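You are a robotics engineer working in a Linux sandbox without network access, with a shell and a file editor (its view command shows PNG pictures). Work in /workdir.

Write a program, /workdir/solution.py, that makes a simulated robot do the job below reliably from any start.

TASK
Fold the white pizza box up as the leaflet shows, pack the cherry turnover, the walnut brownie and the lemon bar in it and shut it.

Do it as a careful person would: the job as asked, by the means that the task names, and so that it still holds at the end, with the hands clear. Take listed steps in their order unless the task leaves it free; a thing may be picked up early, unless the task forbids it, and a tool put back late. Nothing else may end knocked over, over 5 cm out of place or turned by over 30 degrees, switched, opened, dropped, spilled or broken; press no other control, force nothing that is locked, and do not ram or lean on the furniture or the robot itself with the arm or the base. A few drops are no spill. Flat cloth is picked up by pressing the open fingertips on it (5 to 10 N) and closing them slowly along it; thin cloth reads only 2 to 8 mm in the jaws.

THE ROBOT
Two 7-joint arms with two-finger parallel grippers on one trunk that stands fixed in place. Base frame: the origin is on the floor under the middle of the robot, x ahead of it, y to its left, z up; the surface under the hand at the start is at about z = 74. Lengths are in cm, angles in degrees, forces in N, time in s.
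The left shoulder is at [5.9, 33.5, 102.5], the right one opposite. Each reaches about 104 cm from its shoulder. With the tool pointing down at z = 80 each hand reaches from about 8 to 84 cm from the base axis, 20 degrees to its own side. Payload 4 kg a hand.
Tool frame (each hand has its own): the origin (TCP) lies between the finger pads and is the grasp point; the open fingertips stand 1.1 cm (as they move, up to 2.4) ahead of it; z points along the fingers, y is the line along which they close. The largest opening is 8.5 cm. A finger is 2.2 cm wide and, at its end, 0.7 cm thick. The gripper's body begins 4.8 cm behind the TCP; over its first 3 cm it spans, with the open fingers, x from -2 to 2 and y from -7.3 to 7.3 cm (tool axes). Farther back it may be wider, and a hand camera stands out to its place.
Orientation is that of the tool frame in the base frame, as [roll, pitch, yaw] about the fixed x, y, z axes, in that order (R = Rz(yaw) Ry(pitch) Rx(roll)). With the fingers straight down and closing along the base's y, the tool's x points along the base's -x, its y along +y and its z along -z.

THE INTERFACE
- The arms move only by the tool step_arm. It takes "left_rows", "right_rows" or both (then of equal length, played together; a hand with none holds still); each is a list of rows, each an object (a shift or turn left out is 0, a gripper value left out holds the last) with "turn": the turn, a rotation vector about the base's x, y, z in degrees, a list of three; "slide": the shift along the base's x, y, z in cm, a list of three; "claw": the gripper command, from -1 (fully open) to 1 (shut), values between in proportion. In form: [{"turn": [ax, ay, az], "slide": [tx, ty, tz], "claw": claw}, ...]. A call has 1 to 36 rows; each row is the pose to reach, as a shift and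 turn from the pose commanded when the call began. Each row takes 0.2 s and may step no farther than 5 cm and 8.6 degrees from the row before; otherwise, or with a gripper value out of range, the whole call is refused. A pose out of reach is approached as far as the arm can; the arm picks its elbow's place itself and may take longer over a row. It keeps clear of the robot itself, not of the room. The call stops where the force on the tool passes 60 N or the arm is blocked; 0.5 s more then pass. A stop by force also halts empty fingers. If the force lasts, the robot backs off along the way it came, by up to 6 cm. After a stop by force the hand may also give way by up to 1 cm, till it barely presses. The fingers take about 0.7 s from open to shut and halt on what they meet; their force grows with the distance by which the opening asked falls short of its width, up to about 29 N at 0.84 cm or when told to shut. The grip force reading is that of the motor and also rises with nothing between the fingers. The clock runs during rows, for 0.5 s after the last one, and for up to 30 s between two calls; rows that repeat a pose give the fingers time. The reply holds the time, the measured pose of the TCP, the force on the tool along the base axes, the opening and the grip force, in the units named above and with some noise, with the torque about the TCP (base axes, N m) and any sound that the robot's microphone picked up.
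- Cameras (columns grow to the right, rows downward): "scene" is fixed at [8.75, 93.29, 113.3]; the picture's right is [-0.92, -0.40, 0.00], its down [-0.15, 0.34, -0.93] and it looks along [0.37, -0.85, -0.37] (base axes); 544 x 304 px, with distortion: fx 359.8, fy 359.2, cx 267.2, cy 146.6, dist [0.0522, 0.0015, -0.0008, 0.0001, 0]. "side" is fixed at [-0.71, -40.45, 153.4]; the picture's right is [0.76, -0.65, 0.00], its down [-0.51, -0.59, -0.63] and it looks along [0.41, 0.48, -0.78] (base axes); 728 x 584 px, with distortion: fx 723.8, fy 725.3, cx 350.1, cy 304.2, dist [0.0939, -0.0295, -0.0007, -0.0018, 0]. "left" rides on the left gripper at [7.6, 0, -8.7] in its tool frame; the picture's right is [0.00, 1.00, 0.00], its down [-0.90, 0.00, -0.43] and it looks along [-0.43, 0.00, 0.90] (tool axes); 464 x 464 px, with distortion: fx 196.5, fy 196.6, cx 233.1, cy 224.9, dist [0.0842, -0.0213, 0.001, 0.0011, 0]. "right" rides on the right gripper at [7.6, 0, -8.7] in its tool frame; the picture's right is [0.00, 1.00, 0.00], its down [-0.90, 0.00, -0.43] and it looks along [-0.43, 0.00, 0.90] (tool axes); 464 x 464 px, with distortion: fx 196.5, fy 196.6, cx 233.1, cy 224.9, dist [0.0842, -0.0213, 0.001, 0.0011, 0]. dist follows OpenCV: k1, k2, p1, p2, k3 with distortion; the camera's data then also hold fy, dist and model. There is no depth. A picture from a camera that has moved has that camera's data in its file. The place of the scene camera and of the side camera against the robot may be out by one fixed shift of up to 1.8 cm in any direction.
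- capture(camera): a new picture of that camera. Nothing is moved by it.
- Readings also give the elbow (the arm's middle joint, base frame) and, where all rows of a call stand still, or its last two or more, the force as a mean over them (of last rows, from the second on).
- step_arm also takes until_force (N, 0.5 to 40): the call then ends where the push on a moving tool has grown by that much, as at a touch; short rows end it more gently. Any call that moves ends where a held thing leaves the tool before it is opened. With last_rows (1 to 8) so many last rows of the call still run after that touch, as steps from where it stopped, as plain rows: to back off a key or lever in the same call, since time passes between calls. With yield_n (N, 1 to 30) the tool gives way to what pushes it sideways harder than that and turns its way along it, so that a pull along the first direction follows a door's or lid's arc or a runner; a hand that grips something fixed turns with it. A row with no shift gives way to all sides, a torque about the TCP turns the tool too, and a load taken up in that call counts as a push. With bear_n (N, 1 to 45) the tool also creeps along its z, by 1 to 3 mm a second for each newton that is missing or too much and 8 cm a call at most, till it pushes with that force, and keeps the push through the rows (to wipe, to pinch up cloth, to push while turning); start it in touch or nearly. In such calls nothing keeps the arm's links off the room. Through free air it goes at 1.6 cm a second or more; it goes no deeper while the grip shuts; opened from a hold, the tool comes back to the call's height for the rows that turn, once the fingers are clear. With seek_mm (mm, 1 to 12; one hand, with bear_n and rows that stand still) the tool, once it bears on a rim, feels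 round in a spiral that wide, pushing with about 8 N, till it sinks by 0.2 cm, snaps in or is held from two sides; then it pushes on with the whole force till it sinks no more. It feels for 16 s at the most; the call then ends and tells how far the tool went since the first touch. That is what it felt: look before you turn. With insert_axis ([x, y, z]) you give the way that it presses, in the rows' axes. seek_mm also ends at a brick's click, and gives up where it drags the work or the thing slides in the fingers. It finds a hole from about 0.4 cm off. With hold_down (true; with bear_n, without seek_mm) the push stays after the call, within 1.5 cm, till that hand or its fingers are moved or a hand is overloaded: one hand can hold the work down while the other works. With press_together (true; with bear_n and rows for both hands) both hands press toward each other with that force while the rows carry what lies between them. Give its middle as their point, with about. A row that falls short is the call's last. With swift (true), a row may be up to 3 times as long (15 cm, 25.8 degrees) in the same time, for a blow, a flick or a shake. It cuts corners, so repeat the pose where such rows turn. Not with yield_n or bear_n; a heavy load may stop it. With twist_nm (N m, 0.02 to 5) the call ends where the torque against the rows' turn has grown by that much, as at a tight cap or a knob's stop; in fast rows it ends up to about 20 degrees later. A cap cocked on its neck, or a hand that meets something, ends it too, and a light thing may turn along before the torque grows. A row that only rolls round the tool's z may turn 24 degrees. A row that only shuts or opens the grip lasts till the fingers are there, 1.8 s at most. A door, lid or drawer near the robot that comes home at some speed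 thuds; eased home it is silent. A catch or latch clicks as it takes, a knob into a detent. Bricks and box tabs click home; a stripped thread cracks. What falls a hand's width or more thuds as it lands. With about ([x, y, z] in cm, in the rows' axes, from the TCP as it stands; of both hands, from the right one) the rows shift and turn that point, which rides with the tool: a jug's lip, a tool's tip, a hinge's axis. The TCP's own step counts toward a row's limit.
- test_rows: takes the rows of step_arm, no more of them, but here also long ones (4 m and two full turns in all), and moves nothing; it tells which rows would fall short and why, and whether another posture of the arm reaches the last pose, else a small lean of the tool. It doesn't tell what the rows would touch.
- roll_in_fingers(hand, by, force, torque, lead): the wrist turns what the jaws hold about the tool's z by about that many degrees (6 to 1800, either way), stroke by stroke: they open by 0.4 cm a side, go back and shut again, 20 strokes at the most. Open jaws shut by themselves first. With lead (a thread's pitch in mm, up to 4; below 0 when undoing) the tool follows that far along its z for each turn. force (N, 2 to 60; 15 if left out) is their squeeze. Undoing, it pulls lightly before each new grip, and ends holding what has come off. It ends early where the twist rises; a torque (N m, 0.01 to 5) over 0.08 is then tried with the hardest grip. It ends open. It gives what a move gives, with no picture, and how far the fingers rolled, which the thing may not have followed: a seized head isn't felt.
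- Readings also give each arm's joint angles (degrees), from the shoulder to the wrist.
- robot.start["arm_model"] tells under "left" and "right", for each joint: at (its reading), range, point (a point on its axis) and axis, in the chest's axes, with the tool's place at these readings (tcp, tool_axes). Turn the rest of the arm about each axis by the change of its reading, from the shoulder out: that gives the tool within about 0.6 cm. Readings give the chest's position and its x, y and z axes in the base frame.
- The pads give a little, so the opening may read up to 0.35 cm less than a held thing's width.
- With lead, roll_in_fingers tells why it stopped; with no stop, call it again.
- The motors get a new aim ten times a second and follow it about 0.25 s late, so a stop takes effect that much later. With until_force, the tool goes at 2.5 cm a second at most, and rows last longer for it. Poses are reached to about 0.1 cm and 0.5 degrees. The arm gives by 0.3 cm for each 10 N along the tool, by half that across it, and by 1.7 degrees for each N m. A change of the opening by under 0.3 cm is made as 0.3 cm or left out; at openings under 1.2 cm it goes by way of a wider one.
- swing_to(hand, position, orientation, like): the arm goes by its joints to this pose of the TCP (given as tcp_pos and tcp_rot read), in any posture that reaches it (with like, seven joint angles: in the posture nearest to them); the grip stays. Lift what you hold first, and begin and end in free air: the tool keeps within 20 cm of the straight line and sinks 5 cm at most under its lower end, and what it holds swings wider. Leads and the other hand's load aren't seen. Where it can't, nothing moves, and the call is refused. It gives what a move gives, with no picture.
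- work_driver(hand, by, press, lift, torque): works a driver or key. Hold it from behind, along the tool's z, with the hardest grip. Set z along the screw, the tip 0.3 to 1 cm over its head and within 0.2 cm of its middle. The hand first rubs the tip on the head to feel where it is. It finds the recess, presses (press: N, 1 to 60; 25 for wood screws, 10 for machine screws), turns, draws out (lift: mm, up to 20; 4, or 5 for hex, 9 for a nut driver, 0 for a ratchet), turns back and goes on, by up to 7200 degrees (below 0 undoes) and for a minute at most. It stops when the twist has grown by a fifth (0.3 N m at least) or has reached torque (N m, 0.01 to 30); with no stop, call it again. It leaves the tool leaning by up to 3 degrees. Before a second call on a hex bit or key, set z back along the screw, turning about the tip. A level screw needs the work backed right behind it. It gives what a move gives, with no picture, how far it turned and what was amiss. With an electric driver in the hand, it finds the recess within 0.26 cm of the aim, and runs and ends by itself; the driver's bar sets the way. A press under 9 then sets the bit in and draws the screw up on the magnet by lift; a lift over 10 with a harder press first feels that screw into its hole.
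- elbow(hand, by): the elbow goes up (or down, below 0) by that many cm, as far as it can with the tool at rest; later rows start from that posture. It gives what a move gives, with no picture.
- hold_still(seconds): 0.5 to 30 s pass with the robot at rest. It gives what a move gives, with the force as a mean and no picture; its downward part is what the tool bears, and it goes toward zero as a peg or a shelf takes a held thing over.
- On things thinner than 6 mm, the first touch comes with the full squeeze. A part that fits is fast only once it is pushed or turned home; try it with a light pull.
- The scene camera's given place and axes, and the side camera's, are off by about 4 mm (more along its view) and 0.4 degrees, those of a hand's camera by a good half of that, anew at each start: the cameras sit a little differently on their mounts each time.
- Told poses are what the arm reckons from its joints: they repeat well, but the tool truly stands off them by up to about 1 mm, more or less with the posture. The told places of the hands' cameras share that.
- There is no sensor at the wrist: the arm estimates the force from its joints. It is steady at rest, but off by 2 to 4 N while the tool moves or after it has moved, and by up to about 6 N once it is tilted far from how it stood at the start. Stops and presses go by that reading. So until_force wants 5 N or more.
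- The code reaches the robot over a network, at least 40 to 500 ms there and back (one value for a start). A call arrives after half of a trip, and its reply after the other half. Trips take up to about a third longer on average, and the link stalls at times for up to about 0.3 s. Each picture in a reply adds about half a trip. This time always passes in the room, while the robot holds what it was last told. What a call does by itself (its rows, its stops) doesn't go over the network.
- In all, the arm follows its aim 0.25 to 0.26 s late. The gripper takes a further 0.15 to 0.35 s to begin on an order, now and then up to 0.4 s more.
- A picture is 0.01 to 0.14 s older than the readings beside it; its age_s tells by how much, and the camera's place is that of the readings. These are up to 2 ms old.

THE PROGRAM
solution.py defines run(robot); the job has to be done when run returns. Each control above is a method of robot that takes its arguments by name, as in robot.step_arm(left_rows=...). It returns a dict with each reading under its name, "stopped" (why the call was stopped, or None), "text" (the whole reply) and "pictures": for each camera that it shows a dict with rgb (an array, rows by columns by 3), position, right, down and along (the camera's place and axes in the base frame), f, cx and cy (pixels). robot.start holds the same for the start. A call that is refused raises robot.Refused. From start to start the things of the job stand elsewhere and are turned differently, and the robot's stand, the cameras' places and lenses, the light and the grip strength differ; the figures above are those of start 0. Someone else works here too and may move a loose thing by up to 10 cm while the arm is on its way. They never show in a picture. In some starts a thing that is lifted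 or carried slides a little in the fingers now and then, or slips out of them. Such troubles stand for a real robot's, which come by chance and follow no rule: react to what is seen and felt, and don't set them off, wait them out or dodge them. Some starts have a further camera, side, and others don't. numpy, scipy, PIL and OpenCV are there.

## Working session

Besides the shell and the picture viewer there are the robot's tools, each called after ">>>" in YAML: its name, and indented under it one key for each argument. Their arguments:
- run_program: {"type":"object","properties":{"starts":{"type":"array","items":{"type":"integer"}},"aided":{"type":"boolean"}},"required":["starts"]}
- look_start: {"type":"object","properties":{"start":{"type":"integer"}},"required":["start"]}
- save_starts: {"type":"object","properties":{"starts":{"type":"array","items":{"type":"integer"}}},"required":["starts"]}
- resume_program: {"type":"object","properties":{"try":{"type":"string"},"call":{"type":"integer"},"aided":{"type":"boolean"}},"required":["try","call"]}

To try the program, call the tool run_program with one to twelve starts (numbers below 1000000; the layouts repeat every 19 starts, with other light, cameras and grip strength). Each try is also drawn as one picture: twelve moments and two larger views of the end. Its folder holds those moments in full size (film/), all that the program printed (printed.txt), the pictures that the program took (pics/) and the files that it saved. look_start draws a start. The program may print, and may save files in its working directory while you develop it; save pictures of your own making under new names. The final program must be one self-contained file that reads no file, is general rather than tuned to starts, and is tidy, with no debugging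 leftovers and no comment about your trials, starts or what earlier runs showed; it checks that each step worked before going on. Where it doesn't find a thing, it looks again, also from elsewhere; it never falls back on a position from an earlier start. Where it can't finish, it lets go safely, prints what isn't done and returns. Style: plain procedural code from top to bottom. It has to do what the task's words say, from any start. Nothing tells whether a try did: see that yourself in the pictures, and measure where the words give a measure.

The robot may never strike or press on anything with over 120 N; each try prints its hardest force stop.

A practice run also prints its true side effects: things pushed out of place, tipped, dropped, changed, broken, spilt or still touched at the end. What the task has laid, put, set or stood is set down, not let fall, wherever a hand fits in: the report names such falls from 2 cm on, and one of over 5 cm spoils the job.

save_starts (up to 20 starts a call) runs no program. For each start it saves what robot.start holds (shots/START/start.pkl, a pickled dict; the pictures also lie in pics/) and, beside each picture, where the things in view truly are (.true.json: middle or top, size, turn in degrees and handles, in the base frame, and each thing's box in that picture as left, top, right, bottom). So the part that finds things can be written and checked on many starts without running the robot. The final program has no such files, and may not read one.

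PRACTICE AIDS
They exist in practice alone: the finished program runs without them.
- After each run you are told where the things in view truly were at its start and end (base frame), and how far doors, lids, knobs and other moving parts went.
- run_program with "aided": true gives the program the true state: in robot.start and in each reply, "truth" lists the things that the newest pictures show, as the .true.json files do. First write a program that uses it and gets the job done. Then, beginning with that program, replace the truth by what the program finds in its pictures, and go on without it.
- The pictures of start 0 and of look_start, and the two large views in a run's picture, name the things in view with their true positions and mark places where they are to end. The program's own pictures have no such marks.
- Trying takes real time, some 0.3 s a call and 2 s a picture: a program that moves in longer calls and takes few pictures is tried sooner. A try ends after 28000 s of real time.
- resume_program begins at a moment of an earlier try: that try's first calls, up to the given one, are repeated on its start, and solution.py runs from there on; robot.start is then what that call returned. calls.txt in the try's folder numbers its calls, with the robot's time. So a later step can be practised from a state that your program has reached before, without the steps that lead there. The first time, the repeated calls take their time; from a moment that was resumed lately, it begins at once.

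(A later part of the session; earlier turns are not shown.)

>>> run_program:
  starts: [0,13,16,7,1,10,17,18]
  aided: true

```text
start 0: the program crashed; ended at 20 s after 8 calls; force stops 0; side effects: none; picture: runs/036_start0/film.png
truly, at the start (base frame, cm): white pizza box middle [41.2, 11.9, 74.1], turned 20.0 degrees; cherry turnover middle [27.7, -21.0, 75.0], turned 103.0 degrees; white pizza box inside top [41.2, 12.1, 74.3], turned 20.0 degrees; walnut brownie middle [63.4, -14.2, 74.9], turned 1.0 degrees; lemon bar middle [38.1, -19.2, 75.0], turned -53.0 degrees; white pizza box right side middle [52.1, 15.9, 74.1], turned to 0.0 degrees (shut 90.0, open 0.0); white pizza box right back ear middle [48.0, 27.2, 74.1], turned to 0.0 degrees (shut 90.0, open 0.0); box leaflet middle [73.0, 14.5, 87.3], turned -98.0 degrees; white pizza box back wall middle [37.1, 23.3, 74.1], turned to -0.0 degrees (shut 90.0, open 0.0); white pizza box inner wall middle [47.2, -4.5, 74.1], turned to 0.0 degrees (shut 90.0, open 0.0); white pizza box right front ear middle [56.3, 4.4, 74.1], turned to -0.0 degrees (shut 90.0, open 0.0); white pizza box wall top middle [46.3, -2.0, 74.1], turned to -0.0 degrees (shut 90.0, open 0.0); white pizza box right lid wing middle [43.0, 38.1, 74.1], turned to 0.0 degrees (shut 90.0, open 0.0); white pizza box front wall middle [45.4, 0.6, 74.1], turned to -0.0 degrees (shut 90.0, open 0.0); white pizza box lid middle [33.1, 34.1, 74.1], turned to 0.0 degrees (shut 90.0, open 0.0); white pizza box left front ear middle [34.6, -3.5, 74.1], turned to -0.0 degrees (shut 90.0, open 0.0)
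truly, at the end (base frame, cm): white pizza box middle [41.2, 11.9, 74.1], turned 20.0 degrees; cherry turnover middle [27.7, -21.0, 75.0], turned 103.0 degrees; white pizza box inside top [41.2, 12.1, 74.3], turned 20.0 degrees; walnut brownie middle [63.4, -14.2, 74.9], turned 1.0 degrees; lemon bar middle [38.1, -19.2, 75.0], turned -53.0 degrees; white pizza box back wall middle [37.1, 23.3, 74.1], turned to -0.0 degrees (shut 90.0, open 0.0); white pizza box right back ear middle [48.0, 27.2, 74.1], turned to 0.0 degrees (shut 90.0, open 0.0); white pizza box left back ear middle [26.3, 19.3, 74.1], turned to 0.0 degrees (shut 90.0, open 0.0); white pizza box lid middle [33.1, 34.1, 74.1], turned to 0.0 degrees (shut 90.0, open 0.0); white pizza box right side middle [52.1, 15.9, 74.1], turned to 0.0 degrees (shut 90.0, open 0.0); white pizza box left side middle [30.4, 8.0, 74.1], turned to 0.0 degrees (shut 90.0, open 0.0); white pizza box inner wall middle [47.2, -4.5, 74.1], turned to 0.0 degrees (shut 90.0, open 0.0); white pizza box right lid wing middle [43.0, 38.1, 74.1], turned to 0.0 degrees (shut 90.0, open 0.0); white pizza box left lid wing middle [23.1, 30.8, 74.1], turned to 0.0 degrees (shut 90.0, open 0.0); white pizza box left front ear middle [34.6, -3.5, 74.1], turned to -0.0 degrees (shut 90.0, open 0.0); white pizza box wall top middle [46.3, -2.0, 74.1], turned to -0.0 degrees (shut 90.0, open 0.0)
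truly, parts that move: white pizza box right side turns from 90 (shut) to 0 (open) degrees: 0 at the start, 0 to 0 on the way, 0 at the end; white pizza box right back ear turns from 90 (shut) to 0 (open) degrees: 0 at the start, 0 to 0 on the way, 0 at the end; white pizza box back wall turns from 90 (shut) to 0 (open) degrees: -0 at the start, -0 to -0 on the way, -0 at the end; white pizza box inner wall turns from 90 (shut) to 0 (open) degrees: 0 at the start, 0 to 0 on the way, 0 at the end; white pizza box right front ear turns from 90 (shut) to 0 (open) degrees: -0 at the start, -0 to -0 on the way, -0 at the end; white pizza box wall top turns from 90 (shut) to 0 (open) degrees: -0 at the start, -0 to -0 on the way, -0 at the end; white pizza box right lid wing turns from 90 (shut) to 0 (open) degrees: 0 at the start, 0 to 0 on the way, 0 at the end; white pizza box front wall turns from 90 (shut) to 0 (open) degrees: -0 at the start, -0 to -0 on the way, -0 at the end
Traceback (most recent call last):
  File "solution.py", line 1332, in run
    step(); break
    ~~~~^^
  File "solution.py", line 582, in survey
    view, moved = look_over(hand, y, tool(yaw - S["box"][2]), height)
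                  ~~~~~~~~~^^^^^^^^^^^^^^^^^^^^^^^^^^^^^^^^^^^^^^^^^^
  File "solution.py", line 536, in look_over
    return look(hand, options)
  File "solution.py", line 1284, in look
    try: r = _look(hand, options)
             ~~~~~^^^^^^^^^^^^^^^
  File "solution.py", line 510, in look
    place = box_in(view)
  File "solution.py", line 486, in box_in
    place, count, share = fit(view, solids, S["box"], bent, 0.5)
                          ~~~^^^^^^^^^^^^^^^^^^^^^^^^^^^^^^^^^^^
TypeError: fit() takes 3 positional arguments but 5 were given

start 13: the program crashed; ended at 19 s after 8 calls; force stops 0; side effects: none; picture: runs/036_start13/film.png
truly, at the start (base frame, cm): white pizza box middle [59.7, 16.3, 74.1], turned -4.0 degrees; cherry turnover middle [47.0, -12.2, 75.0], turned 15.0 degrees; white pizza box inside top [59.7, 16.4, 74.3], turned -4.0 degrees; walnut brownie middle [39.8, -2.2, 74.9], turned -112.0 degrees; lemon bar middle [66.3, -22.1, 75.0], turned 66.0 degrees; white pizza box left back ear middle [49.0, 29.0, 74.1], turned to 0.0 degrees (shut 90.0, open 0.0); white pizza box back wall middle [60.5, 28.3, 74.1], turned to -0.0 degrees (shut 90.0, open 0.0); white pizza box left lid wing middle [50.7, 40.9, 74.1], turned to 0.0 degrees (shut 90.0, open 0.0); white pizza box lid middle [61.3, 39.8, 74.1], turned to 0.0 degrees (shut 90.0, open 0.0); white pizza box left side middle [48.2, 17.0, 74.1], turned to 0.0 degrees (shut 90.0, open 0.0); white pizza box right back ear middle [72.0, 27.5, 74.1], turned to 0.0 degrees (shut 90.0, open 0.0); white pizza box inner wall middle [58.6, -1.2, 74.1], turned to 0.0 degrees (shut 90.0, open 0.0); white pizza box right lid wing middle [71.8, 39.5, 74.1], turned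 to 0.0 degrees (shut 90.0, open 0.0); white pizza box wall top middle [58.8, 1.5, 74.1], turned to -0.0 degrees (shut 90.0, open 0.0); white pizza box right side middle [71.3, 15.5, 74.1], turned to 0.0 degrees (shut 90.0, open 0.0); white pizza box lid flap middle [62.0, 50.9, 74.1], turned to 0.0 degrees (shut 90.0, open 0.0)
truly, at the end (base frame, cm): white pizza box middle [59.7, 16.3, 74.1], turned -4.0 degrees; cherry turnover middle [47.0, -12.2, 75.0], turned 15.0 degrees; white pizza box inside top [59.7, 16.4, 74.3], turned -4.0 degrees; walnut brownie middle [39.8, -2.2, 74.9], turned -112.0 degrees; lemon bar middle [66.3, -22.1, 75.0], turned 66.0 degrees; white pizza box back wall middle [60.5, 28.3, 74.1], turned to -0.0 degrees (shut 90.0, open 0.0); white pizza box left back ear middle [49.0, 29.0, 74.1], turned to 0.0 degrees (shut 90.0, open 0.0); white pizza box right back ear middle [72.0, 27.5, 74.1], turned to 0.0 degrees (shut 90.0, open 0.0); white pizza box lid middle [61.3, 39.8, 74.1], turned to 0.0 degrees (shut 90.0, open 0.0); white pizza box left side middle [48.2, 17.0, 74.1], turned to 0.0 degrees (shut 90.0, open 0.0); white pizza box right side middle [71.3, 15.5, 74.1], turned to 0.0 degrees (shut 90.0, open 0.0); white pizza box left lid wing middle [50.7, 40.9, 74.1], turned to 0.0 degrees (shut 90.0, open 0.0); white pizza box right lid wing middle [71.8, 39.5, 74.1], turned to 0.0 degrees (shut 90.0, open 0.0); white pizza box front wall middle [58.9, 4.2, 74.1], turned to -0.0 degrees (shut 90.0, open 0.0); white pizza box left front ear middle [47.4, 4.8, 74.1], turned to -0.0 degrees (shut 90.0, open 0.0); white pizza box inner wall middle [58.6, -1.2, 74.1], turned to 0.0 degrees (shut 90.0, open 0.0)
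truly, parts that move: white pizza box left back ear turns from 90 (shut) to 0 (open) degrees: 0 at the start, 0 to 0 on the way, 0 at the end; white pizza box back wall turns from 90 (shut) to 0 (open) degrees: -0 at the start, -0 to -0 on the way, -0 at the end; white pizza box left lid wing turns from 90 (shut) to 0 (open) degrees: 0 at the start, 0 to 0 on the way, 0 at the end; white pizza box lid turns from 90 (shut) to 0 (open) degrees: 0 at the start, 0 to 0 on the way, 0 at the end; white pizza box left side turns from 90 (shut) to 0 (open) degrees: 0 at the start, 0 to 0 on the way, 0 at the end; white pizza box right back ear turns from 90 (shut) to 0 (open) degrees: 0 at the start, 0 to 0 on the way, 0 at the end; white pizza box inner wall turns from 90 (shut) to 0 (open) degrees: 0 at the start, 0 to 0 on the way, 0 at the end; white pizza box right lid wing turns from 90 (shut) to 0 (open) degrees: 0 at the start, 0 to 0 on the way, 0 at the end
Traceback (most recent call last):
  File "solution.py", line 1332, in run
    step(); break
    ~~~~^^
  File "solution.py", line 582, in survey
    view, moved = look_over(hand, y, tool(yaw - S["box"][2]), height)
                  ~~~~~~~~~^^^^^^^^^^^^^^^^^^^^^^^^^^^^^^^^^^^^^^^^^^
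  File "solution.py", line 536, in look_over
    return look(hand, options)
  File "solution.py", line 1284, in look
    try: r = _look(hand, options)
             ~~~~~^^^^^^^^^^^^^^^
  File "solution.py", line 510, in look
    place = box_in(view)
  File "solution.py", line 486, in box_in
    place, count, share = fit(view, solids, S["box"], bent, 0.5)
                          ~~~^^^^^^^^^^^^^^^^^^^^^^^^^^^^^^^^^^^
TypeError: fit() takes 3 positional arguments but 5 were given

start 16: the program crashed; ended at 18 s after 8 calls; force stops 0; side effects: none; picture: runs/036_start16/film.png
truly, at the start (base frame, cm): white pizza box middle [44.9, 13.5, 74.1], turned 0.0 degrees; cherry turnover middle [43.9, -27.5, 75.0], turned 160.0 degrees; white pizza box inside top [44.9, 13.7, 74.3], turned 0.0 degrees; walnut brownie middle [62.3, -9.3, 74.9], turned 40.0 degrees; lemon bar middle [64.5, -24.0, 75.0], turned -130.0 degrees; white pizza box left side middle [33.4, 13.5, 74.1], turned to 0.0 degrees (shut 90.0, open 0.0); white pizza box back wall middle [44.9, 25.6, 74.1], turned to -0.0 degrees (shut 90.0, open 0.0); white pizza box front wall middle [45.0, 1.5, 74.1], turned to -0.0 degrees (shut 90.0, open 0.0); white pizza box right side middle [56.5, 13.6, 74.1], turned to 0.0 degrees (shut 90.0, open 0.0); white pizza box left back ear middle [33.3, 25.5, 74.1], turned to 0.0 degrees (shut 90.0, open 0.0); white pizza box wall top middle [45.0, -1.3, 74.1], turned to -0.0 degrees (shut 90.0, open 0.0); white pizza box left front ear middle [33.5, 1.2, 74.1], turned to -0.0 degrees (shut 90.0, open 0.0); white pizza box right back ear middle [56.4, 25.6, 74.1], turned to 0.0 degrees (shut 90.0, open 0.0); white pizza box right front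 ear middle [56.6, 1.4, 74.1], turned to -0.0 degrees (shut 90.0, open 0.0); white pizza box inner wall middle [45.1, -4.0, 74.1], turned to 0.0 degrees (shut 90.0, open 0.0); white pizza box lid middle [44.8, 37.2, 74.1], turned to 0.0 degrees (shut 90.0, open 0.0)
truly, at the end (base frame, cm): white pizza box middle [44.9, 13.5, 74.1], turned 0.0 degrees; cherry turnover middle [43.9, -27.5, 75.0], turned 160.0 degrees; white pizza box inside top [44.9, 13.7, 74.3], turned 0.0 degrees; walnut brownie middle [62.3, -9.3, 74.9], turned 40.0 degrees; lemon bar middle [64.5, -24.0, 75.0], turned -130.0 degrees; white pizza box back wall middle [44.9, 25.6, 74.1], turned to -0.0 degrees (shut 90.0, open 0.0); white pizza box right back ear middle [56.4, 25.6, 74.1], turned to 0.0 degrees (shut 90.0, open 0.0); white pizza box left back ear middle [33.3, 25.5, 74.1], turned to 0.0 degrees (shut 90.0, open 0.0); white pizza box lid middle [44.8, 37.2, 74.1], turned to 0.0 degrees (shut 90.0, open 0.0); white pizza box right side middle [56.5, 13.6, 74.1], turned to 0.0 degrees (shut 90.0, open 0.0); white pizza box inner wall middle [45.1, -4.0, 74.1], turned to 0.0 degrees (shut 90.0, open 0.0); white pizza box left side middle [33.4, 13.5, 74.1], turned to 0.0 degrees (shut 90.0, open 0.0); white pizza box right lid wing middle [55.4, 37.6, 74.1], turned to 0.0 degrees (shut 90.0, open 0.0); white pizza box left lid wing middle [34.2, 37.4, 74.1], turned to 0.0 degrees (shut 90.0, open 0.0); white pizza box wall top middle [45.0, -1.3, 74.1], turned to -0.0 degrees (shut 90.0, open 0.0); white pizza box front wall middle [45.0, 1.5, 74.1], turned to -0.0 degrees (shut 90.0, open 0.0)
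truly, parts that move: white pizza box left side turns from 90 (shut) to 0 (open) degrees: 0 at the start, 0 to 0 on the way, 0 at the end; white pizza box back wall turns from 90 (shut) to 0 (open) degrees: -0 at the start, -0 to -0 on the way, -0 at the end; white pizza box front wall turns from 90 (shut) to 0 (open) degrees: -0 at the start, -0 to -0 on the way, -0 at the end; white pizza box right side turns from 90 (shut) to 0 (open) degrees: 0 at the start, 0 to 0 on the way, 0 at the end; white pizza box left back ear turns from 90 (shut) to 0 (open) degrees: 0 at the start, 0 to 0 on the way, 0 at the end; white pizza box wall top turns from 90 (shut) to 0 (open) degrees: -0 at the start, -0 to -0 on the way, -0 at the end; white pizza box left front ear turns from 90 (shut) to 0 (open) degrees: -0 at the start, -0 to -0 on the way, -0 at the end; white pizza box right back ear turns from 90 (shut) to 0 (open) degrees: 0 at the start, 0 to 0 on the way, 0 at the end
Traceback (most recent call last):
  File "solution.py", line 1332, in run
    step(); break
    ~~~~^^
  File "solution.py", line 582, in survey
    view, moved = look_over(hand, y, tool(yaw - S["box"][2]), height)
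                  ~~~~~~~~~^^^^^^^^^^^^^^^^^^^^^^^^^^^^^^^^^^^^^^^^^^
  File "solution.py", line 536, in look_over
    return look(hand, options)
  File "solution.py", line 1284, in look
    try: r = _look(hand, options)
             ~~~~~^^^^^^^^^^^^^^^
  File "solution.py", line 510, in look
    place = box_in(view)
  File "solution.py", line 486, in box_in
    place, count, share = fit(view, solids, S["box"], bent, 0.5)
                          ~~~^^^^^^^^^^^^^^^^^^^^^^^^^^^^^^^^^^^
TypeError: fit() takes 3 positional arguments but 5 were given

start 7: the program crashed; ended at 21 s after 8 calls; force stops 0; side effects: none; picture: runs/036_start7/film.png
truly, at the start (base frame, cm): white pizza box middle [58.0, 19.6, 74.1], turned 17.0 degrees; cherry turnover middle [51.0, -17.2, 75.0], turned 29.0 degrees; white pizza box inside top [57.9, 19.8, 74.3], turned 17.0 degrees; walnut brownie middle [68.2, -24.4, 74.9], turned 85.0 degrees; lemon bar middle [58.8, -7.1, 75.0], turned 150.0 degrees; white pizza box left side middle [46.9, 16.2, 74.1], turned to 0.0 degrees (shut 90.0, open 0.0); white pizza box left front ear middle [50.5, 4.5, 74.1], turned to -0.0 degrees (shut 90.0, open 0.0); white pizza box inner wall middle [63.1, 2.9, 74.1], turned to 0.0 degrees (shut 90.0, open 0.0); white pizza box left back ear middle [43.4, 27.7, 74.1], turned to 0.0 degrees (shut 90.0, open 0.0); white pizza box back wall middle [54.4, 31.2, 74.1], turned to -0.0 degrees (shut 90.0, open 0.0); white pizza box wall top middle [62.3, 5.5, 74.1], turned to -0.0 degrees (shut 90.0, open 0.0); white pizza box front wall middle [61.5, 8.1, 74.1], turned to -0.0 degrees (shut 90.0, open 0.0); white pizza box right side middle [69.0, 23.0, 74.1], turned to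 0.0 degrees (shut 90.0, open 0.0); white pizza box right back ear middle [65.5, 34.5, 74.1], turned to 0.0 degrees (shut 90.0, open 0.0); white pizza box left lid wing middle [40.8, 39.4, 74.1], turned to 0.0 degrees (shut 90.0, open 0.0); white pizza box lid middle [51.0, 42.2, 74.1], turned to 0.0 degrees (shut 90.0, open 0.0)
truly, at the end (base frame, cm): white pizza box middle [58.0, 19.6, 74.1], turned 17.0 degrees; cherry turnover middle [51.0, -17.2, 75.0], turned 29.0 degrees; white pizza box inside top [57.9, 19.8, 74.3], turned 17.0 degrees; walnut brownie middle [68.2, -24.4, 74.9], turned 85.0 degrees; lemon bar middle [58.8, -7.1, 75.0], turned 150.0 degrees; white pizza box back wall middle [54.4, 31.2, 74.1], turned to -0.0 degrees (shut 90.0, open 0.0); white pizza box right back ear middle [65.5, 34.5, 74.1], turned to 0.0 degrees (shut 90.0, open 0.0); white pizza box left back ear middle [43.4, 27.7, 74.1], turned to 0.0 degrees (shut 90.0, open 0.0); white pizza box lid middle [51.0, 42.2, 74.1], turned to 0.0 degrees (shut 90.0, open 0.0); white pizza box right side middle [69.0, 23.0, 74.1], turned to 0.0 degrees (shut 90.0, open 0.0); white pizza box left side middle [46.9, 16.2, 74.1], turned to 0.0 degrees (shut 90.0, open 0.0); white pizza box right lid wing middle [61.0, 45.6, 74.1], turned to 0.0 degrees (shut 90.0, open 0.0); white pizza box left lid wing middle [40.8, 39.4, 74.1], turned to 0.0 degrees (shut 90.0, open 0.0); white pizza box front wall middle [61.5, 8.1, 74.1], turned to -0.0 degrees (shut 90.0, open 0.0); white pizza box left front ear middle [50.5, 4.5, 74.1], turned to -0.0 degrees (shut 90.0, open 0.0); white pizza box lid flap middle [47.8, 52.8, 74.1], turned to 0.0 degrees (shut 90.0, open 0.0)
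truly, parts that move: white pizza box left side turns from 90 (shut) to 0 (open) degrees: 0 at the start, 0 to 0 on the way, 0 at the end; white pizza box left front ear turns from 90 (shut) to 0 (open) degrees: -0 at the start, -0 to -0 on the way, -0 at the end; white pizza box inner wall turns from 90 (shut) to 0 (open) degrees: 0 at the start, 0 to 0 on the way, 0 at the end; white pizza box left back ear turns from 90 (shut) to 0 (open) degrees: 0 at the start, 0 to 0 on the way, 0 at the end; white pizza box back wall turns from 90 (shut) to 0 (open) degrees: -0 at the start, -0 to -0 on the way, -0 at the end; white pizza box wall top turns from 90 (shut) to 0 (open) degrees: -0 at the start, -0 to -0 on the way, -0 at the end; white pizza box front wall turns from 90 (shut) to 0 (open) degrees: -0 at the start, -0 to -0 on the way, -0 at the end; white pizza box right side turns from 90 (shut) to 0 (open) degrees: 0 at the start, 0 to 0 on the way, 0 at the end
Traceback (most recent call last):
  File "solution.py", line 1332, in run
    step(); break
    ~~~~^^
  File "solution.py", line 582, in survey
    view, moved = look_over(hand, y, tool(yaw - S["box"][2]), height)
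                  ~~~~~~~~~^^^^^^^^^^^^^^^^^^^^^^^^^^^^^^^^^^^^^^^^^^
  File "solution.py", line 536, in look_over
    return look(hand, options)
  File "solution.py", line 1284, in look
    try: r = _look(hand, options)
             ~~~~~^^^^^^^^^^^^^^^
  File "solution.py", line 510, in look
    place = box_in(view)
  File "solution.py", line 486, in box_in
    place, count, share = fit(view, solids, S["box"], bent, 0.5)
                          ~~~^^^^^^^^^^^^^^^^^^^^^^^^^^^^^^^^^^^
TypeError: fit() takes 3 positional arguments but 5 were given

start 1: the program crashed; ended at 18 s after 8 calls; force stops 0; side effects: none; picture: runs/036_start1/film.png
truly, at the start (base frame, cm): white pizza box middle [34.6, 7.1, 74.1], turned 7.0 degrees; cherry turnover middle [38.0, -21.1, 75.0], turned 106.0 degrees; white pizza box inside top [34.6, 7.3, 74.3], turned 7.0 degrees; walnut brownie middle [61.3, -6.0, 74.9], turned 180.0 degrees; lemon bar middle [48.1, -19.4, 75.0], turned -24.0 degrees; box leaflet middle [67.7, 21.9, 87.3], turned -87.0 degrees; white pizza box right back ear middle [44.7, 20.4, 74.1], turned to 0.0 degrees (shut 90.0, open 0.0); white pizza box right side middle [46.1, 8.5, 74.1], turned to 0.0 degrees (shut 90.0, open 0.0); white pizza box right lid wing middle [42.3, 32.2, 74.1], turned to 0.0 degrees (shut 90.0, open 0.0); white pizza box back wall middle [33.2, 19.1, 74.1], turned to -0.0 degrees (shut 90.0, open 0.0); white pizza box lid middle [31.8, 30.6, 74.1], turned to 0.0 degrees (shut 90.0, open 0.0); white pizza box right front ear middle [47.5, -3.7, 74.1], turned to -0.0 degrees (shut 90.0, open 0.0); white pizza box inner wall middle [36.7, -10.3, 74.1], turned to 0.0 degrees (shut 90.0, open 0.0);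 white pizza box wall top middle [36.4, -7.6, 74.1], turned to -0.0 degrees (shut 90.0, open 0.0); white pizza box front wall middle [36.0, -4.9, 74.1], turned to -0.0 degrees (shut 90.0, open 0.0); white pizza box left back ear middle [21.7, 17.7, 74.1], turned to 0.0 degrees (shut 90.0, open 0.0)
truly, at the end (base frame, cm): white pizza box middle [34.6, 7.1, 74.1], turned 7.0 degrees; cherry turnover middle [38.0, -21.1, 75.0], turned 106.0 degrees; white pizza box inside top [34.6, 7.3, 74.3], turned 7.0 degrees; walnut brownie middle [61.3, -6.0, 74.9], turned 180.0 degrees; lemon bar middle [48.1, -19.4, 75.0], turned -24.0 degrees; white pizza box back wall middle [33.2, 19.1, 74.1], turned to -0.0 degrees (shut 90.0, open 0.0); white pizza box left back ear middle [21.7, 17.7, 74.1], turned to 0.0 degrees (shut 90.0, open 0.0); white pizza box right back ear middle [44.7, 20.4, 74.1], turned to 0.0 degrees (shut 90.0, open 0.0); white pizza box lid middle [31.8, 30.6, 74.1], turned to 0.0 degrees (shut 90.0, open 0.0); white pizza box left side middle [23.1, 5.8, 74.1], turned to 0.0 degrees (shut 90.0, open 0.0); white pizza box right side middle [46.1, 8.5, 74.1], turned to 0.0 degrees (shut 90.0, open 0.0); white pizza box inner wall middle [36.7, -10.3, 74.1], turned to 0.0 degrees (shut 90.0, open 0.0); white pizza box left lid wing middle [21.3, 29.7, 74.1], turned to 0.0 degrees (shut 90.0, open 0.0); white pizza box right lid wing middle [42.3, 32.2, 74.1], turned to 0.0 degrees (shut 90.0, open 0.0); white pizza box wall top middle [36.4, -7.6, 74.1], turned to -0.0 degrees (shut 90.0, open 0.0); white pizza box front wall middle [36.0, -4.9, 74.1], turned to -0.0 degrees (shut 90.0, open 0.0)
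truly, parts that move: white pizza box right back ear turns from 90 (shut) to 0 (open) degrees: 0 at the start, 0 to 0 on the way, 0 at the end; white pizza box right side turns from 90 (shut) to 0 (open) degrees: 0 at the start, 0 to 0 on the way, 0 at the end; white pizza box right lid wing turns from 90 (shut) to 0 (open) degrees: 0 at the start, 0 to 0 on the way, 0 at the end; white pizza box back wall turns from 90 (shut) to 0 (open) degrees: -0 at the start, -0 to -0 on the way, -0 at the end; white pizza box lid turns from 90 (shut) to 0 (open) degrees: 0 at the start, 0 to 0 on the way, 0 at the end; white pizza box right front ear turns from 90 (shut) to 0 (open) degrees: -0 at the start, -0 to -0 on the way, -0 at the end; white pizza box inner wall turns from 90 (shut) to 0 (open) degrees: 0 at the start, 0 to 0 on the way, 0 at the end; white pizza box wall top turns from 90 (shut) to 0 (open) degrees: -0 at the start, -0 to -0 on the way, -0 at the end
Traceback (most recent call last):
  File "solution.py", line 1332, in run
    step(); break
    ~~~~^^
  File "solution.py", line 582, in survey
    view, moved = look_over(hand, y, tool(yaw - S["box"][2]), height)
                  ~~~~~~~~~^^^^^^^^^^^^^^^^^^^^^^^^^^^^^^^^^^^^^^^^^^
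  File "solution.py", line 536, in look_over
    return look(hand, options)
  File "solution.py", line 1284, in look
    try: r = _look(hand, options)
             ~~~~~^^^^^^^^^^^^^^^
  File "solution.py", line 510, in look
    place = box_in(view)
  File "solution.py", line 486, in box_in
    place, count, share = fit(view, solids, S["box"], bent, 0.5)
                          ~~~^^^^^^^^^^^^^^^^^^^^^^^^^^^^^^^^^^^
TypeError: fit() takes 3 positional arguments but 5 were given

start 10: the program crashed; ended at 28 s after 8 calls; force stops 0; side effects: none; picture: runs/036_start10/film.png
truly, at the start (base frame, cm): white pizza box middle [48.9, 23.5, 74.1], turned 20.0 degrees; cherry turnover middle [55.4, -8.5, 75.0], turned 44.0 degrees; white pizza box inside top [48.8, 23.7, 74.3], turned 20.0 degrees; walnut brownie middle [39.4, -4.0, 74.9], turned 51.0 degrees; lemon bar middle [67.2, -7.5, 75.0], turned 76.0 degrees; white pizza box inner wall middle [54.7, 7.1, 74.1], turned to 0.0 degrees (shut 90.0, open 0.0); white pizza box right back ear middle [55.7, 38.7, 74.1], turned to 0.0 degrees (shut 90.0, open 0.0); white pizza box back wall middle [44.8, 34.9, 74.1], turned to -0.0 degrees (shut 90.0, open 0.0); white pizza box wall top middle [53.8, 9.6, 74.1], turned to -0.0 degrees (shut 90.0, open 0.0); white pizza box right side middle [59.7, 27.4, 74.1], turned to 0.0 degrees (shut 90.0, open 0.0); white pizza box left front ear middle [42.1, 8.1, 74.1], turned to -0.0 degrees (shut 90.0, open 0.0); white pizza box front wall middle [52.9, 12.2, 74.1], turned to -0.0 degrees (shut 90.0, open 0.0); white pizza box right lid wing middle [50.8, 49.7, 74.1], turned to 0.0 degrees (shut 90.0, open 0.0); white pizza box lid middle [40.9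, 45.8, 74.1], turned to 0.0 degrees (shut 90.0, open 0.0); white pizza box left back ear middle [33.9, 31.0, 74.1], turned to 0.0 degrees (shut 90.0, open 0.0); white pizza box left side middle [38.0, 19.7, 74.1], turned to 0.0 degrees (shut 90.0, open 0.0)
truly, at the end (base frame, cm): white pizza box middle [48.9, 23.5, 74.1], turned 20.0 degrees; cherry turnover middle [55.4, -8.5, 75.0], turned 44.0 degrees; white pizza box inside top [48.8, 23.7, 74.3], turned 20.0 degrees; walnut brownie middle [39.4, -4.0, 74.9], turned 51.0 degrees; lemon bar middle [67.2, -7.5, 75.0], turned 76.0 degrees; white pizza box back wall middle [44.8, 34.9, 74.1], turned to -0.0 degrees (shut 90.0, open 0.0); white pizza box right back ear middle [55.7, 38.7, 74.1], turned to 0.0 degrees (shut 90.0, open 0.0); white pizza box left back ear middle [33.9, 31.0, 74.1], turned to 0.0 degrees (shut 90.0, open 0.0); white pizza box lid middle [40.9, 45.8, 74.1], turned to 0.0 degrees (shut 90.0, open 0.0); white pizza box right side middle [59.7, 27.4, 74.1], turned to 0.0 degrees (shut 90.0, open 0.0); white pizza box left side middle [38.0, 19.7, 74.1], turned to 0.0 degrees (shut 90.0, open 0.0); white pizza box right lid wing middle [50.8, 49.7, 74.1], turned to 0.0 degrees (shut 90.0, open 0.0); white pizza box left lid wing middle [30.8, 42.6, 74.1], turned to 0.0 degrees (shut 90.0, open 0.0); white pizza box front wall middle [52.9, 12.2, 74.1], turned to -0.0 degrees (shut 90.0, open 0.0); white pizza box wall top middle [53.8, 9.6, 74.1], turned to -0.0 degrees (shut 90.0, open 0.0); white pizza box right front ear middle [63.8, 15.9, 74.1], turned to -0.0 degrees (shut 90.0, open 0.0)
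truly, parts that move: white pizza box inner wall turns from 90 (shut) to 0 (open) degrees: 0 at the start, 0 to 0 on the way, 0 at the end; white pizza box right back ear turns from 90 (shut) to 0 (open) degrees: 0 at the start, 0 to 0 on the way, 0 at the end; white pizza box back wall turns from 90 (shut) to 0 (open) degrees: -0 at the start, -0 to -0 on the way, -0 at the end; white pizza box wall top turns from 90 (shut) to 0 (open) degrees: -0 at the start, -0 to -0 on the way, -0 at the end; white pizza box right side turns from 90 (shut) to 0 (open) degrees: 0 at the start, 0 to 0 on the way, 0 at the end; white pizza box left front ear turns from 90 (shut) to 0 (open) degrees: -0 at the start, -0 to -0 on the way, -0 at the end; white pizza box front wall turns from 90 (shut) to 0 (open) degrees: -0 at the start, -0 to -0 on the way, -0 at the end; white pizza box right lid wing turns from 90 (shut) to 0 (open) degrees: 0 at the start, 0 to 0 on the way, 0 at the end
Traceback (most recent call last):
  File "solution.py", line 1332, in run
    step(); break
    ~~~~^^
  File "solution.py", line 582, in survey
    view, moved = look_over(hand, y, tool(yaw - S["box"][2]), height)
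                  ~~~~~~~~~^^^^^^^^^^^^^^^^^^^^^^^^^^^^^^^^^^^^^^^^^^
  File "solution.py", line 536, in look_over
    return look(hand, options)
  File "solution.py", line 1284, in look
    try: r = _look(hand, options)
             ~~~~~^^^^^^^^^^^^^^^
  File "solution.py", line 510, in look
    place = box_in(view)
  File "solution.py", line 486, in box_in
    place, count, share = fit(view, solids, S["box"], bent, 0.5)
                          ~~~^^^^^^^^^^^^^^^^^^^^^^^^^^^^^^^^^^^
TypeError: fit() takes 3 positional arguments but 5 were given

start 17: the program crashed; ended at 25 s after 8 calls; force stops 0; side effects: none; picture: runs/036_start17/film.png
truly, at the start (base frame, cm): white pizza box middle [44.7, 24.3, 74.1], turned 16.0 degrees; cherry turnover middle [40.6, -6.7, 75.0], turned 170.0 degrees; white pizza box inside top [44.6, 24.5, 74.3], turned 16.0 degrees; walnut brownie middle [53.3, -17.8, 74.9], turned -118.0 degrees; lemon bar middle [65.7, -7.3, 75.0], turned 7.0 degrees; white pizza box right side middle [55.8, 27.4, 74.1], turned to 0.0 degrees (shut 90.0, open 0.0); white pizza box back wall middle [41.5, 36.0, 74.1], turned to -0.0 degrees (shut 90.0, open 0.0); white pizza box right back ear middle [52.6, 39.0, 74.1], turned to 0.0 degrees (shut 90.0, open 0.0); white pizza box front wall middle [47.9, 12.7, 74.1], turned to -0.0 degrees (shut 90.0, open 0.0); white pizza box left side middle [33.5, 21.2, 74.1], turned to 0.0 degrees (shut 90.0, open 0.0); white pizza box right front ear middle [59.1, 15.6, 74.1], turned to -0.0 degrees (shut 90.0, open 0.0); white pizza box wall top middle [48.7, 10.1, 74.1], turned to -0.0 degrees (shut 90.0, open 0.0); white pizza box left back ear middle [30.3, 32.8, 74.1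], turned to 0.0 degrees (shut 90.0, open 0.0); white pizza box inner wall middle [49.4, 7.5, 74.1], turned to 0.0 degrees (shut 90.0, open 0.0); white pizza box left front ear middle [36.8, 9.4, 74.1], turned to -0.0 degrees (shut 90.0, open 0.0); white pizza box lid middle [38.4, 47.1, 74.1], turned to 0.0 degrees (shut 90.0, open 0.0)
truly, at the end (base frame, cm): white pizza box middle [44.7, 24.3, 74.1], turned 16.0 degrees; cherry turnover middle [40.6, -6.7, 75.0], turned 170.0 degrees; white pizza box inside top [44.6, 24.5, 74.3], turned 16.0 degrees; walnut brownie middle [53.3, -17.8, 74.9], turned -118.0 degrees; lemon bar middle [65.7, -7.3, 75.0], turned 7.0 degrees; white pizza box back wall middle [41.5, 36.0, 74.1], turned to -0.0 degrees (shut 90.0, open 0.0); white pizza box right back ear middle [52.6, 39.0, 74.1], turned to 0.0 degrees (shut 90.0, open 0.0); white pizza box left back ear middle [30.3, 32.8, 74.1], turned to 0.0 degrees (shut 90.0, open 0.0); white pizza box lid middle [38.4, 47.1, 74.1], turned to 0.0 degrees (shut 90.0, open 0.0); white pizza box right side middle [55.8, 27.4, 74.1], turned to 0.0 degrees (shut 90.0, open 0.0); white pizza box left side middle [33.5, 21.2, 74.1], turned to 0.0 degrees (shut 90.0, open 0.0); white pizza box right lid wing middle [48.5, 50.2, 74.1], turned to 0.0 degrees (shut 90.0, open 0.0); white pizza box left lid wing middle [28.1, 44.6, 74.1], turned to 0.0 degrees (shut 90.0, open 0.0); white pizza box front wall middle [47.9, 12.7, 74.1], turned to -0.0 degrees (shut 90.0, open 0.0); white pizza box lid flap middle [35.4, 57.8, 74.1], turned to 0.0 degrees (shut 90.0, open 0.0); white pizza box wall top middle [48.7, 10.1, 74.1], turned to -0.0 degrees (shut 90.0, open 0.0)
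truly, parts that move: white pizza box right side turns from 90 (shut) to 0 (open) degrees: 0 at the start, 0 to 0 on the way, 0 at the end; white pizza box back wall turns from 90 (shut) to 0 (open) degrees: -0 at the start, -0 to -0 on the way, -0 at the end; white pizza box right back ear turns from 90 (shut) to 0 (open) degrees: 0 at the start, 0 to 0 on the way, 0 at the end; white pizza box front wall turns from 90 (shut) to 0 (open) degrees: -0 at the start, -0 to -0 on the way, -0 at the end; white pizza box left side turns from 90 (shut) to 0 (open) degrees: 0 at the start, 0 to 0 on the way, 0 at the end; white pizza box right front ear turns from 90 (shut) to 0 (open) degrees: -0 at the start, -0 to -0 on the way, -0 at the end; white pizza box wall top turns from 90 (shut) to 0 (open) degrees: -0 at the start, -0 to -0 on the way, -0 at the end; white pizza box left back ear turns from 90 (shut) to 0 (open) degrees: 0 at the start, 0 to 0 on the way, 0 at the end
Traceback (most recent call last):
  File "solution.py", line 1332, in run
    step(); break
    ~~~~^^
  File "solution.py", line 582, in survey
    view, moved = look_over(hand, y, tool(yaw - S["box"][2]), height)
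                  ~~~~~~~~~^^^^^^^^^^^^^^^^^^^^^^^^^^^^^^^^^^^^^^^^^^
  File "solution.py", line 536, in look_over
    return look(hand, options)
  File "solution.py", line 1284, in look
    try: r = _look(hand, options)
             ~~~~~^^^^^^^^^^^^^^^
  File "solution.py", line 510, in look
    place = box_in(view)
  File "solution.py", line 486, in box_in
    place, count, share = fit(view, solids, S["box"], bent, 0.5)
                          ~~~^^^^^^^^^^^^^^^^^^^^^^^^^^^^^^^^^^^
TypeError: fit() takes 3 positional arguments but 5 were given

start 18: the program crashed; ended at 27 s after 8 calls; force stops 0; side effects: none; picture: runs/036_start18/film.png
truly, at the start (base frame, cm): white pizza box middle [52.6, 15.0, 74.1], turned -24.0 degrees; cherry turnover middle [44.0, -24.8, 75.0], turned 26.0 degrees; white pizza box inside top [52.7, 15.1, 74.3], turned -24.0 degrees; walnut brownie middle [41.4, -12.0, 74.9], turned -164.0 degrees; lemon bar middle [53.2, -16.8, 75.0], turned 4.0 degrees; white pizza box left side middle [42.1, 19.7, 74.1], turned to 0.0 degrees (shut 90.0, open 0.0); white pizza box back wall middle [57.5, 26.0, 74.1], turned to -0.0 degrees (shut 90.0, open 0.0); white pizza box left back ear middle [47.0, 30.7, 74.1], turned to 0.0 degrees (shut 90.0, open 0.0); white pizza box right side middle [63.2, 10.3, 74.1], turned to 0.0 degrees (shut 90.0, open 0.0); white pizza box front wall middle [47.7, 3.9, 74.1], turned to -0.0 degrees (shut 90.0, open 0.0); white pizza box right back ear middle [68.1, 21.3, 74.1], turned to 0.0 degrees (shut 90.0, open 0.0); white pizza box left front ear middle [37.1, 8.5, 74.1], turned to -0.0 degrees (shut 90.0, open 0.0); white pizza box lid middle [62.2, 36.6, 74.1], turned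 to 0.0 degrees (shut 90.0, open 0.0); white pizza box wall top middle [46.6, 1.4, 74.1], turned to -0.0 degrees (shut 90.0, open 0.0); white pizza box left lid wing middle [52.7, 41.2, 74.1], turned to 0.0 degrees (shut 90.0, open 0.0); white pizza box inner wall middle [45.5, -1.0, 74.1], turned to 0.0 degrees (shut 90.0, open 0.0)
truly, at the end (base frame, cm): white pizza box middle [52.6, 15.0, 74.1], turned -24.0 degrees; cherry turnover middle [44.0, -24.8, 75.0], turned 26.0 degrees; white pizza box inside top [52.7, 15.1, 74.3], turned -24.0 degrees; walnut brownie middle [41.4, -12.0, 74.9], turned -164.0 degrees; lemon bar middle [53.2, -16.8, 75.0], turned 4.0 degrees; white pizza box back wall middle [57.5, 26.0, 74.1], turned to -0.0 degrees (shut 90.0, open 0.0); white pizza box right back ear middle [68.1, 21.3, 74.1], turned to 0.0 degrees (shut 90.0, open 0.0); white pizza box left back ear middle [47.0, 30.7, 74.1], turned to 0.0 degrees (shut 90.0, open 0.0); white pizza box lid middle [62.2, 36.6, 74.1], turned to 0.0 degrees (shut 90.0, open 0.0); white pizza box right side middle [63.2, 10.3, 74.1], turned to 0.0 degrees (shut 90.0, open 0.0); white pizza box left side middle [42.1, 19.7, 74.1], turned to 0.0 degrees (shut 90.0, open 0.0); white pizza box right lid wing middle [72.0, 32.6, 74.1], turned to 0.0 degrees (shut 90.0, open 0.0); white pizza box inner wall middle [45.5, -1.0, 74.1], turned to 0.0 degrees (shut 90.0, open 0.0); white pizza box left lid wing middle [52.7, 41.2, 74.1], turned to 0.0 degrees (shut 90.0, open 0.0); white pizza box wall top middle [46.6, 1.4, 74.1], turned to -0.0 degrees (shut 90.0, open 0.0); white pizza box front wall middle [47.7, 3.9, 74.1], turned to -0.0 degrees (shut 90.0, open 0.0)
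truly, parts that move: white pizza box left side turns from 90 (shut) to 0 (open) degrees: 0 at the start, 0 to 0 on the way, 0 at the end; white pizza box back wall turns from 90 (shut) to 0 (open) degrees: -0 at the start, -0 to -0 on the way, -0 at the end; white pizza box left back ear turns from 90 (shut) to 0 (open) degrees: 0 at the start, 0 to 0 on the way, 0 at the end; white pizza box right side turns from 90 (shut) to 0 (open) degrees: 0 at the start, 0 to 0 on the way, 0 at the end; white pizza box front wall turns from 90 (shut) to 0 (open) degrees: -0 at the start, -0 to -0 on the way, -0 at the end; white pizza box right back ear turns from 90 (shut) to 0 (open) degrees: 0 at the start, 0 to 0 on the way, 0 at the end; white pizza box left front ear turns from 90 (shut) to 0 (open) degrees: -0 at the start, -0 to -0 on the way, -0 at the end; white pizza box lid turns from 90 (shut) to 0 (open) degrees: 0 at the start, 0 to 0 on the way, 0 at the end
Traceback (most recent call last):
  File "solution.py", line 1332, in run
    step(); break
    ~~~~^^
  File "solution.py", line 582, in survey
    view, moved = look_over(hand, y, tool(yaw - S["box"][2]), height)
                  ~~~~~~~~~^^^^^^^^^^^^^^^^^^^^^^^^^^^^^^^^^^^^^^^^^^
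  File "solution.py", line 536, in look_over
    return look(hand, options)
  File "solution.py", line 1284, in look
    try: r = _look(hand, options)
             ~~~~~^^^^^^^^^^^^^^^
  File "solution.py", line 510, in look
    place = box_in(view)
  File "solution.py", line 486, in box_in
    place, count, share = fit(view, solids, S["box"], bent, 0.5)
                          ~~~^^^^^^^^^^^^^^^^^^^^^^^^^^^^^^^^^^^
TypeError: fit() takes 3 positional arguments but 5 were given
```

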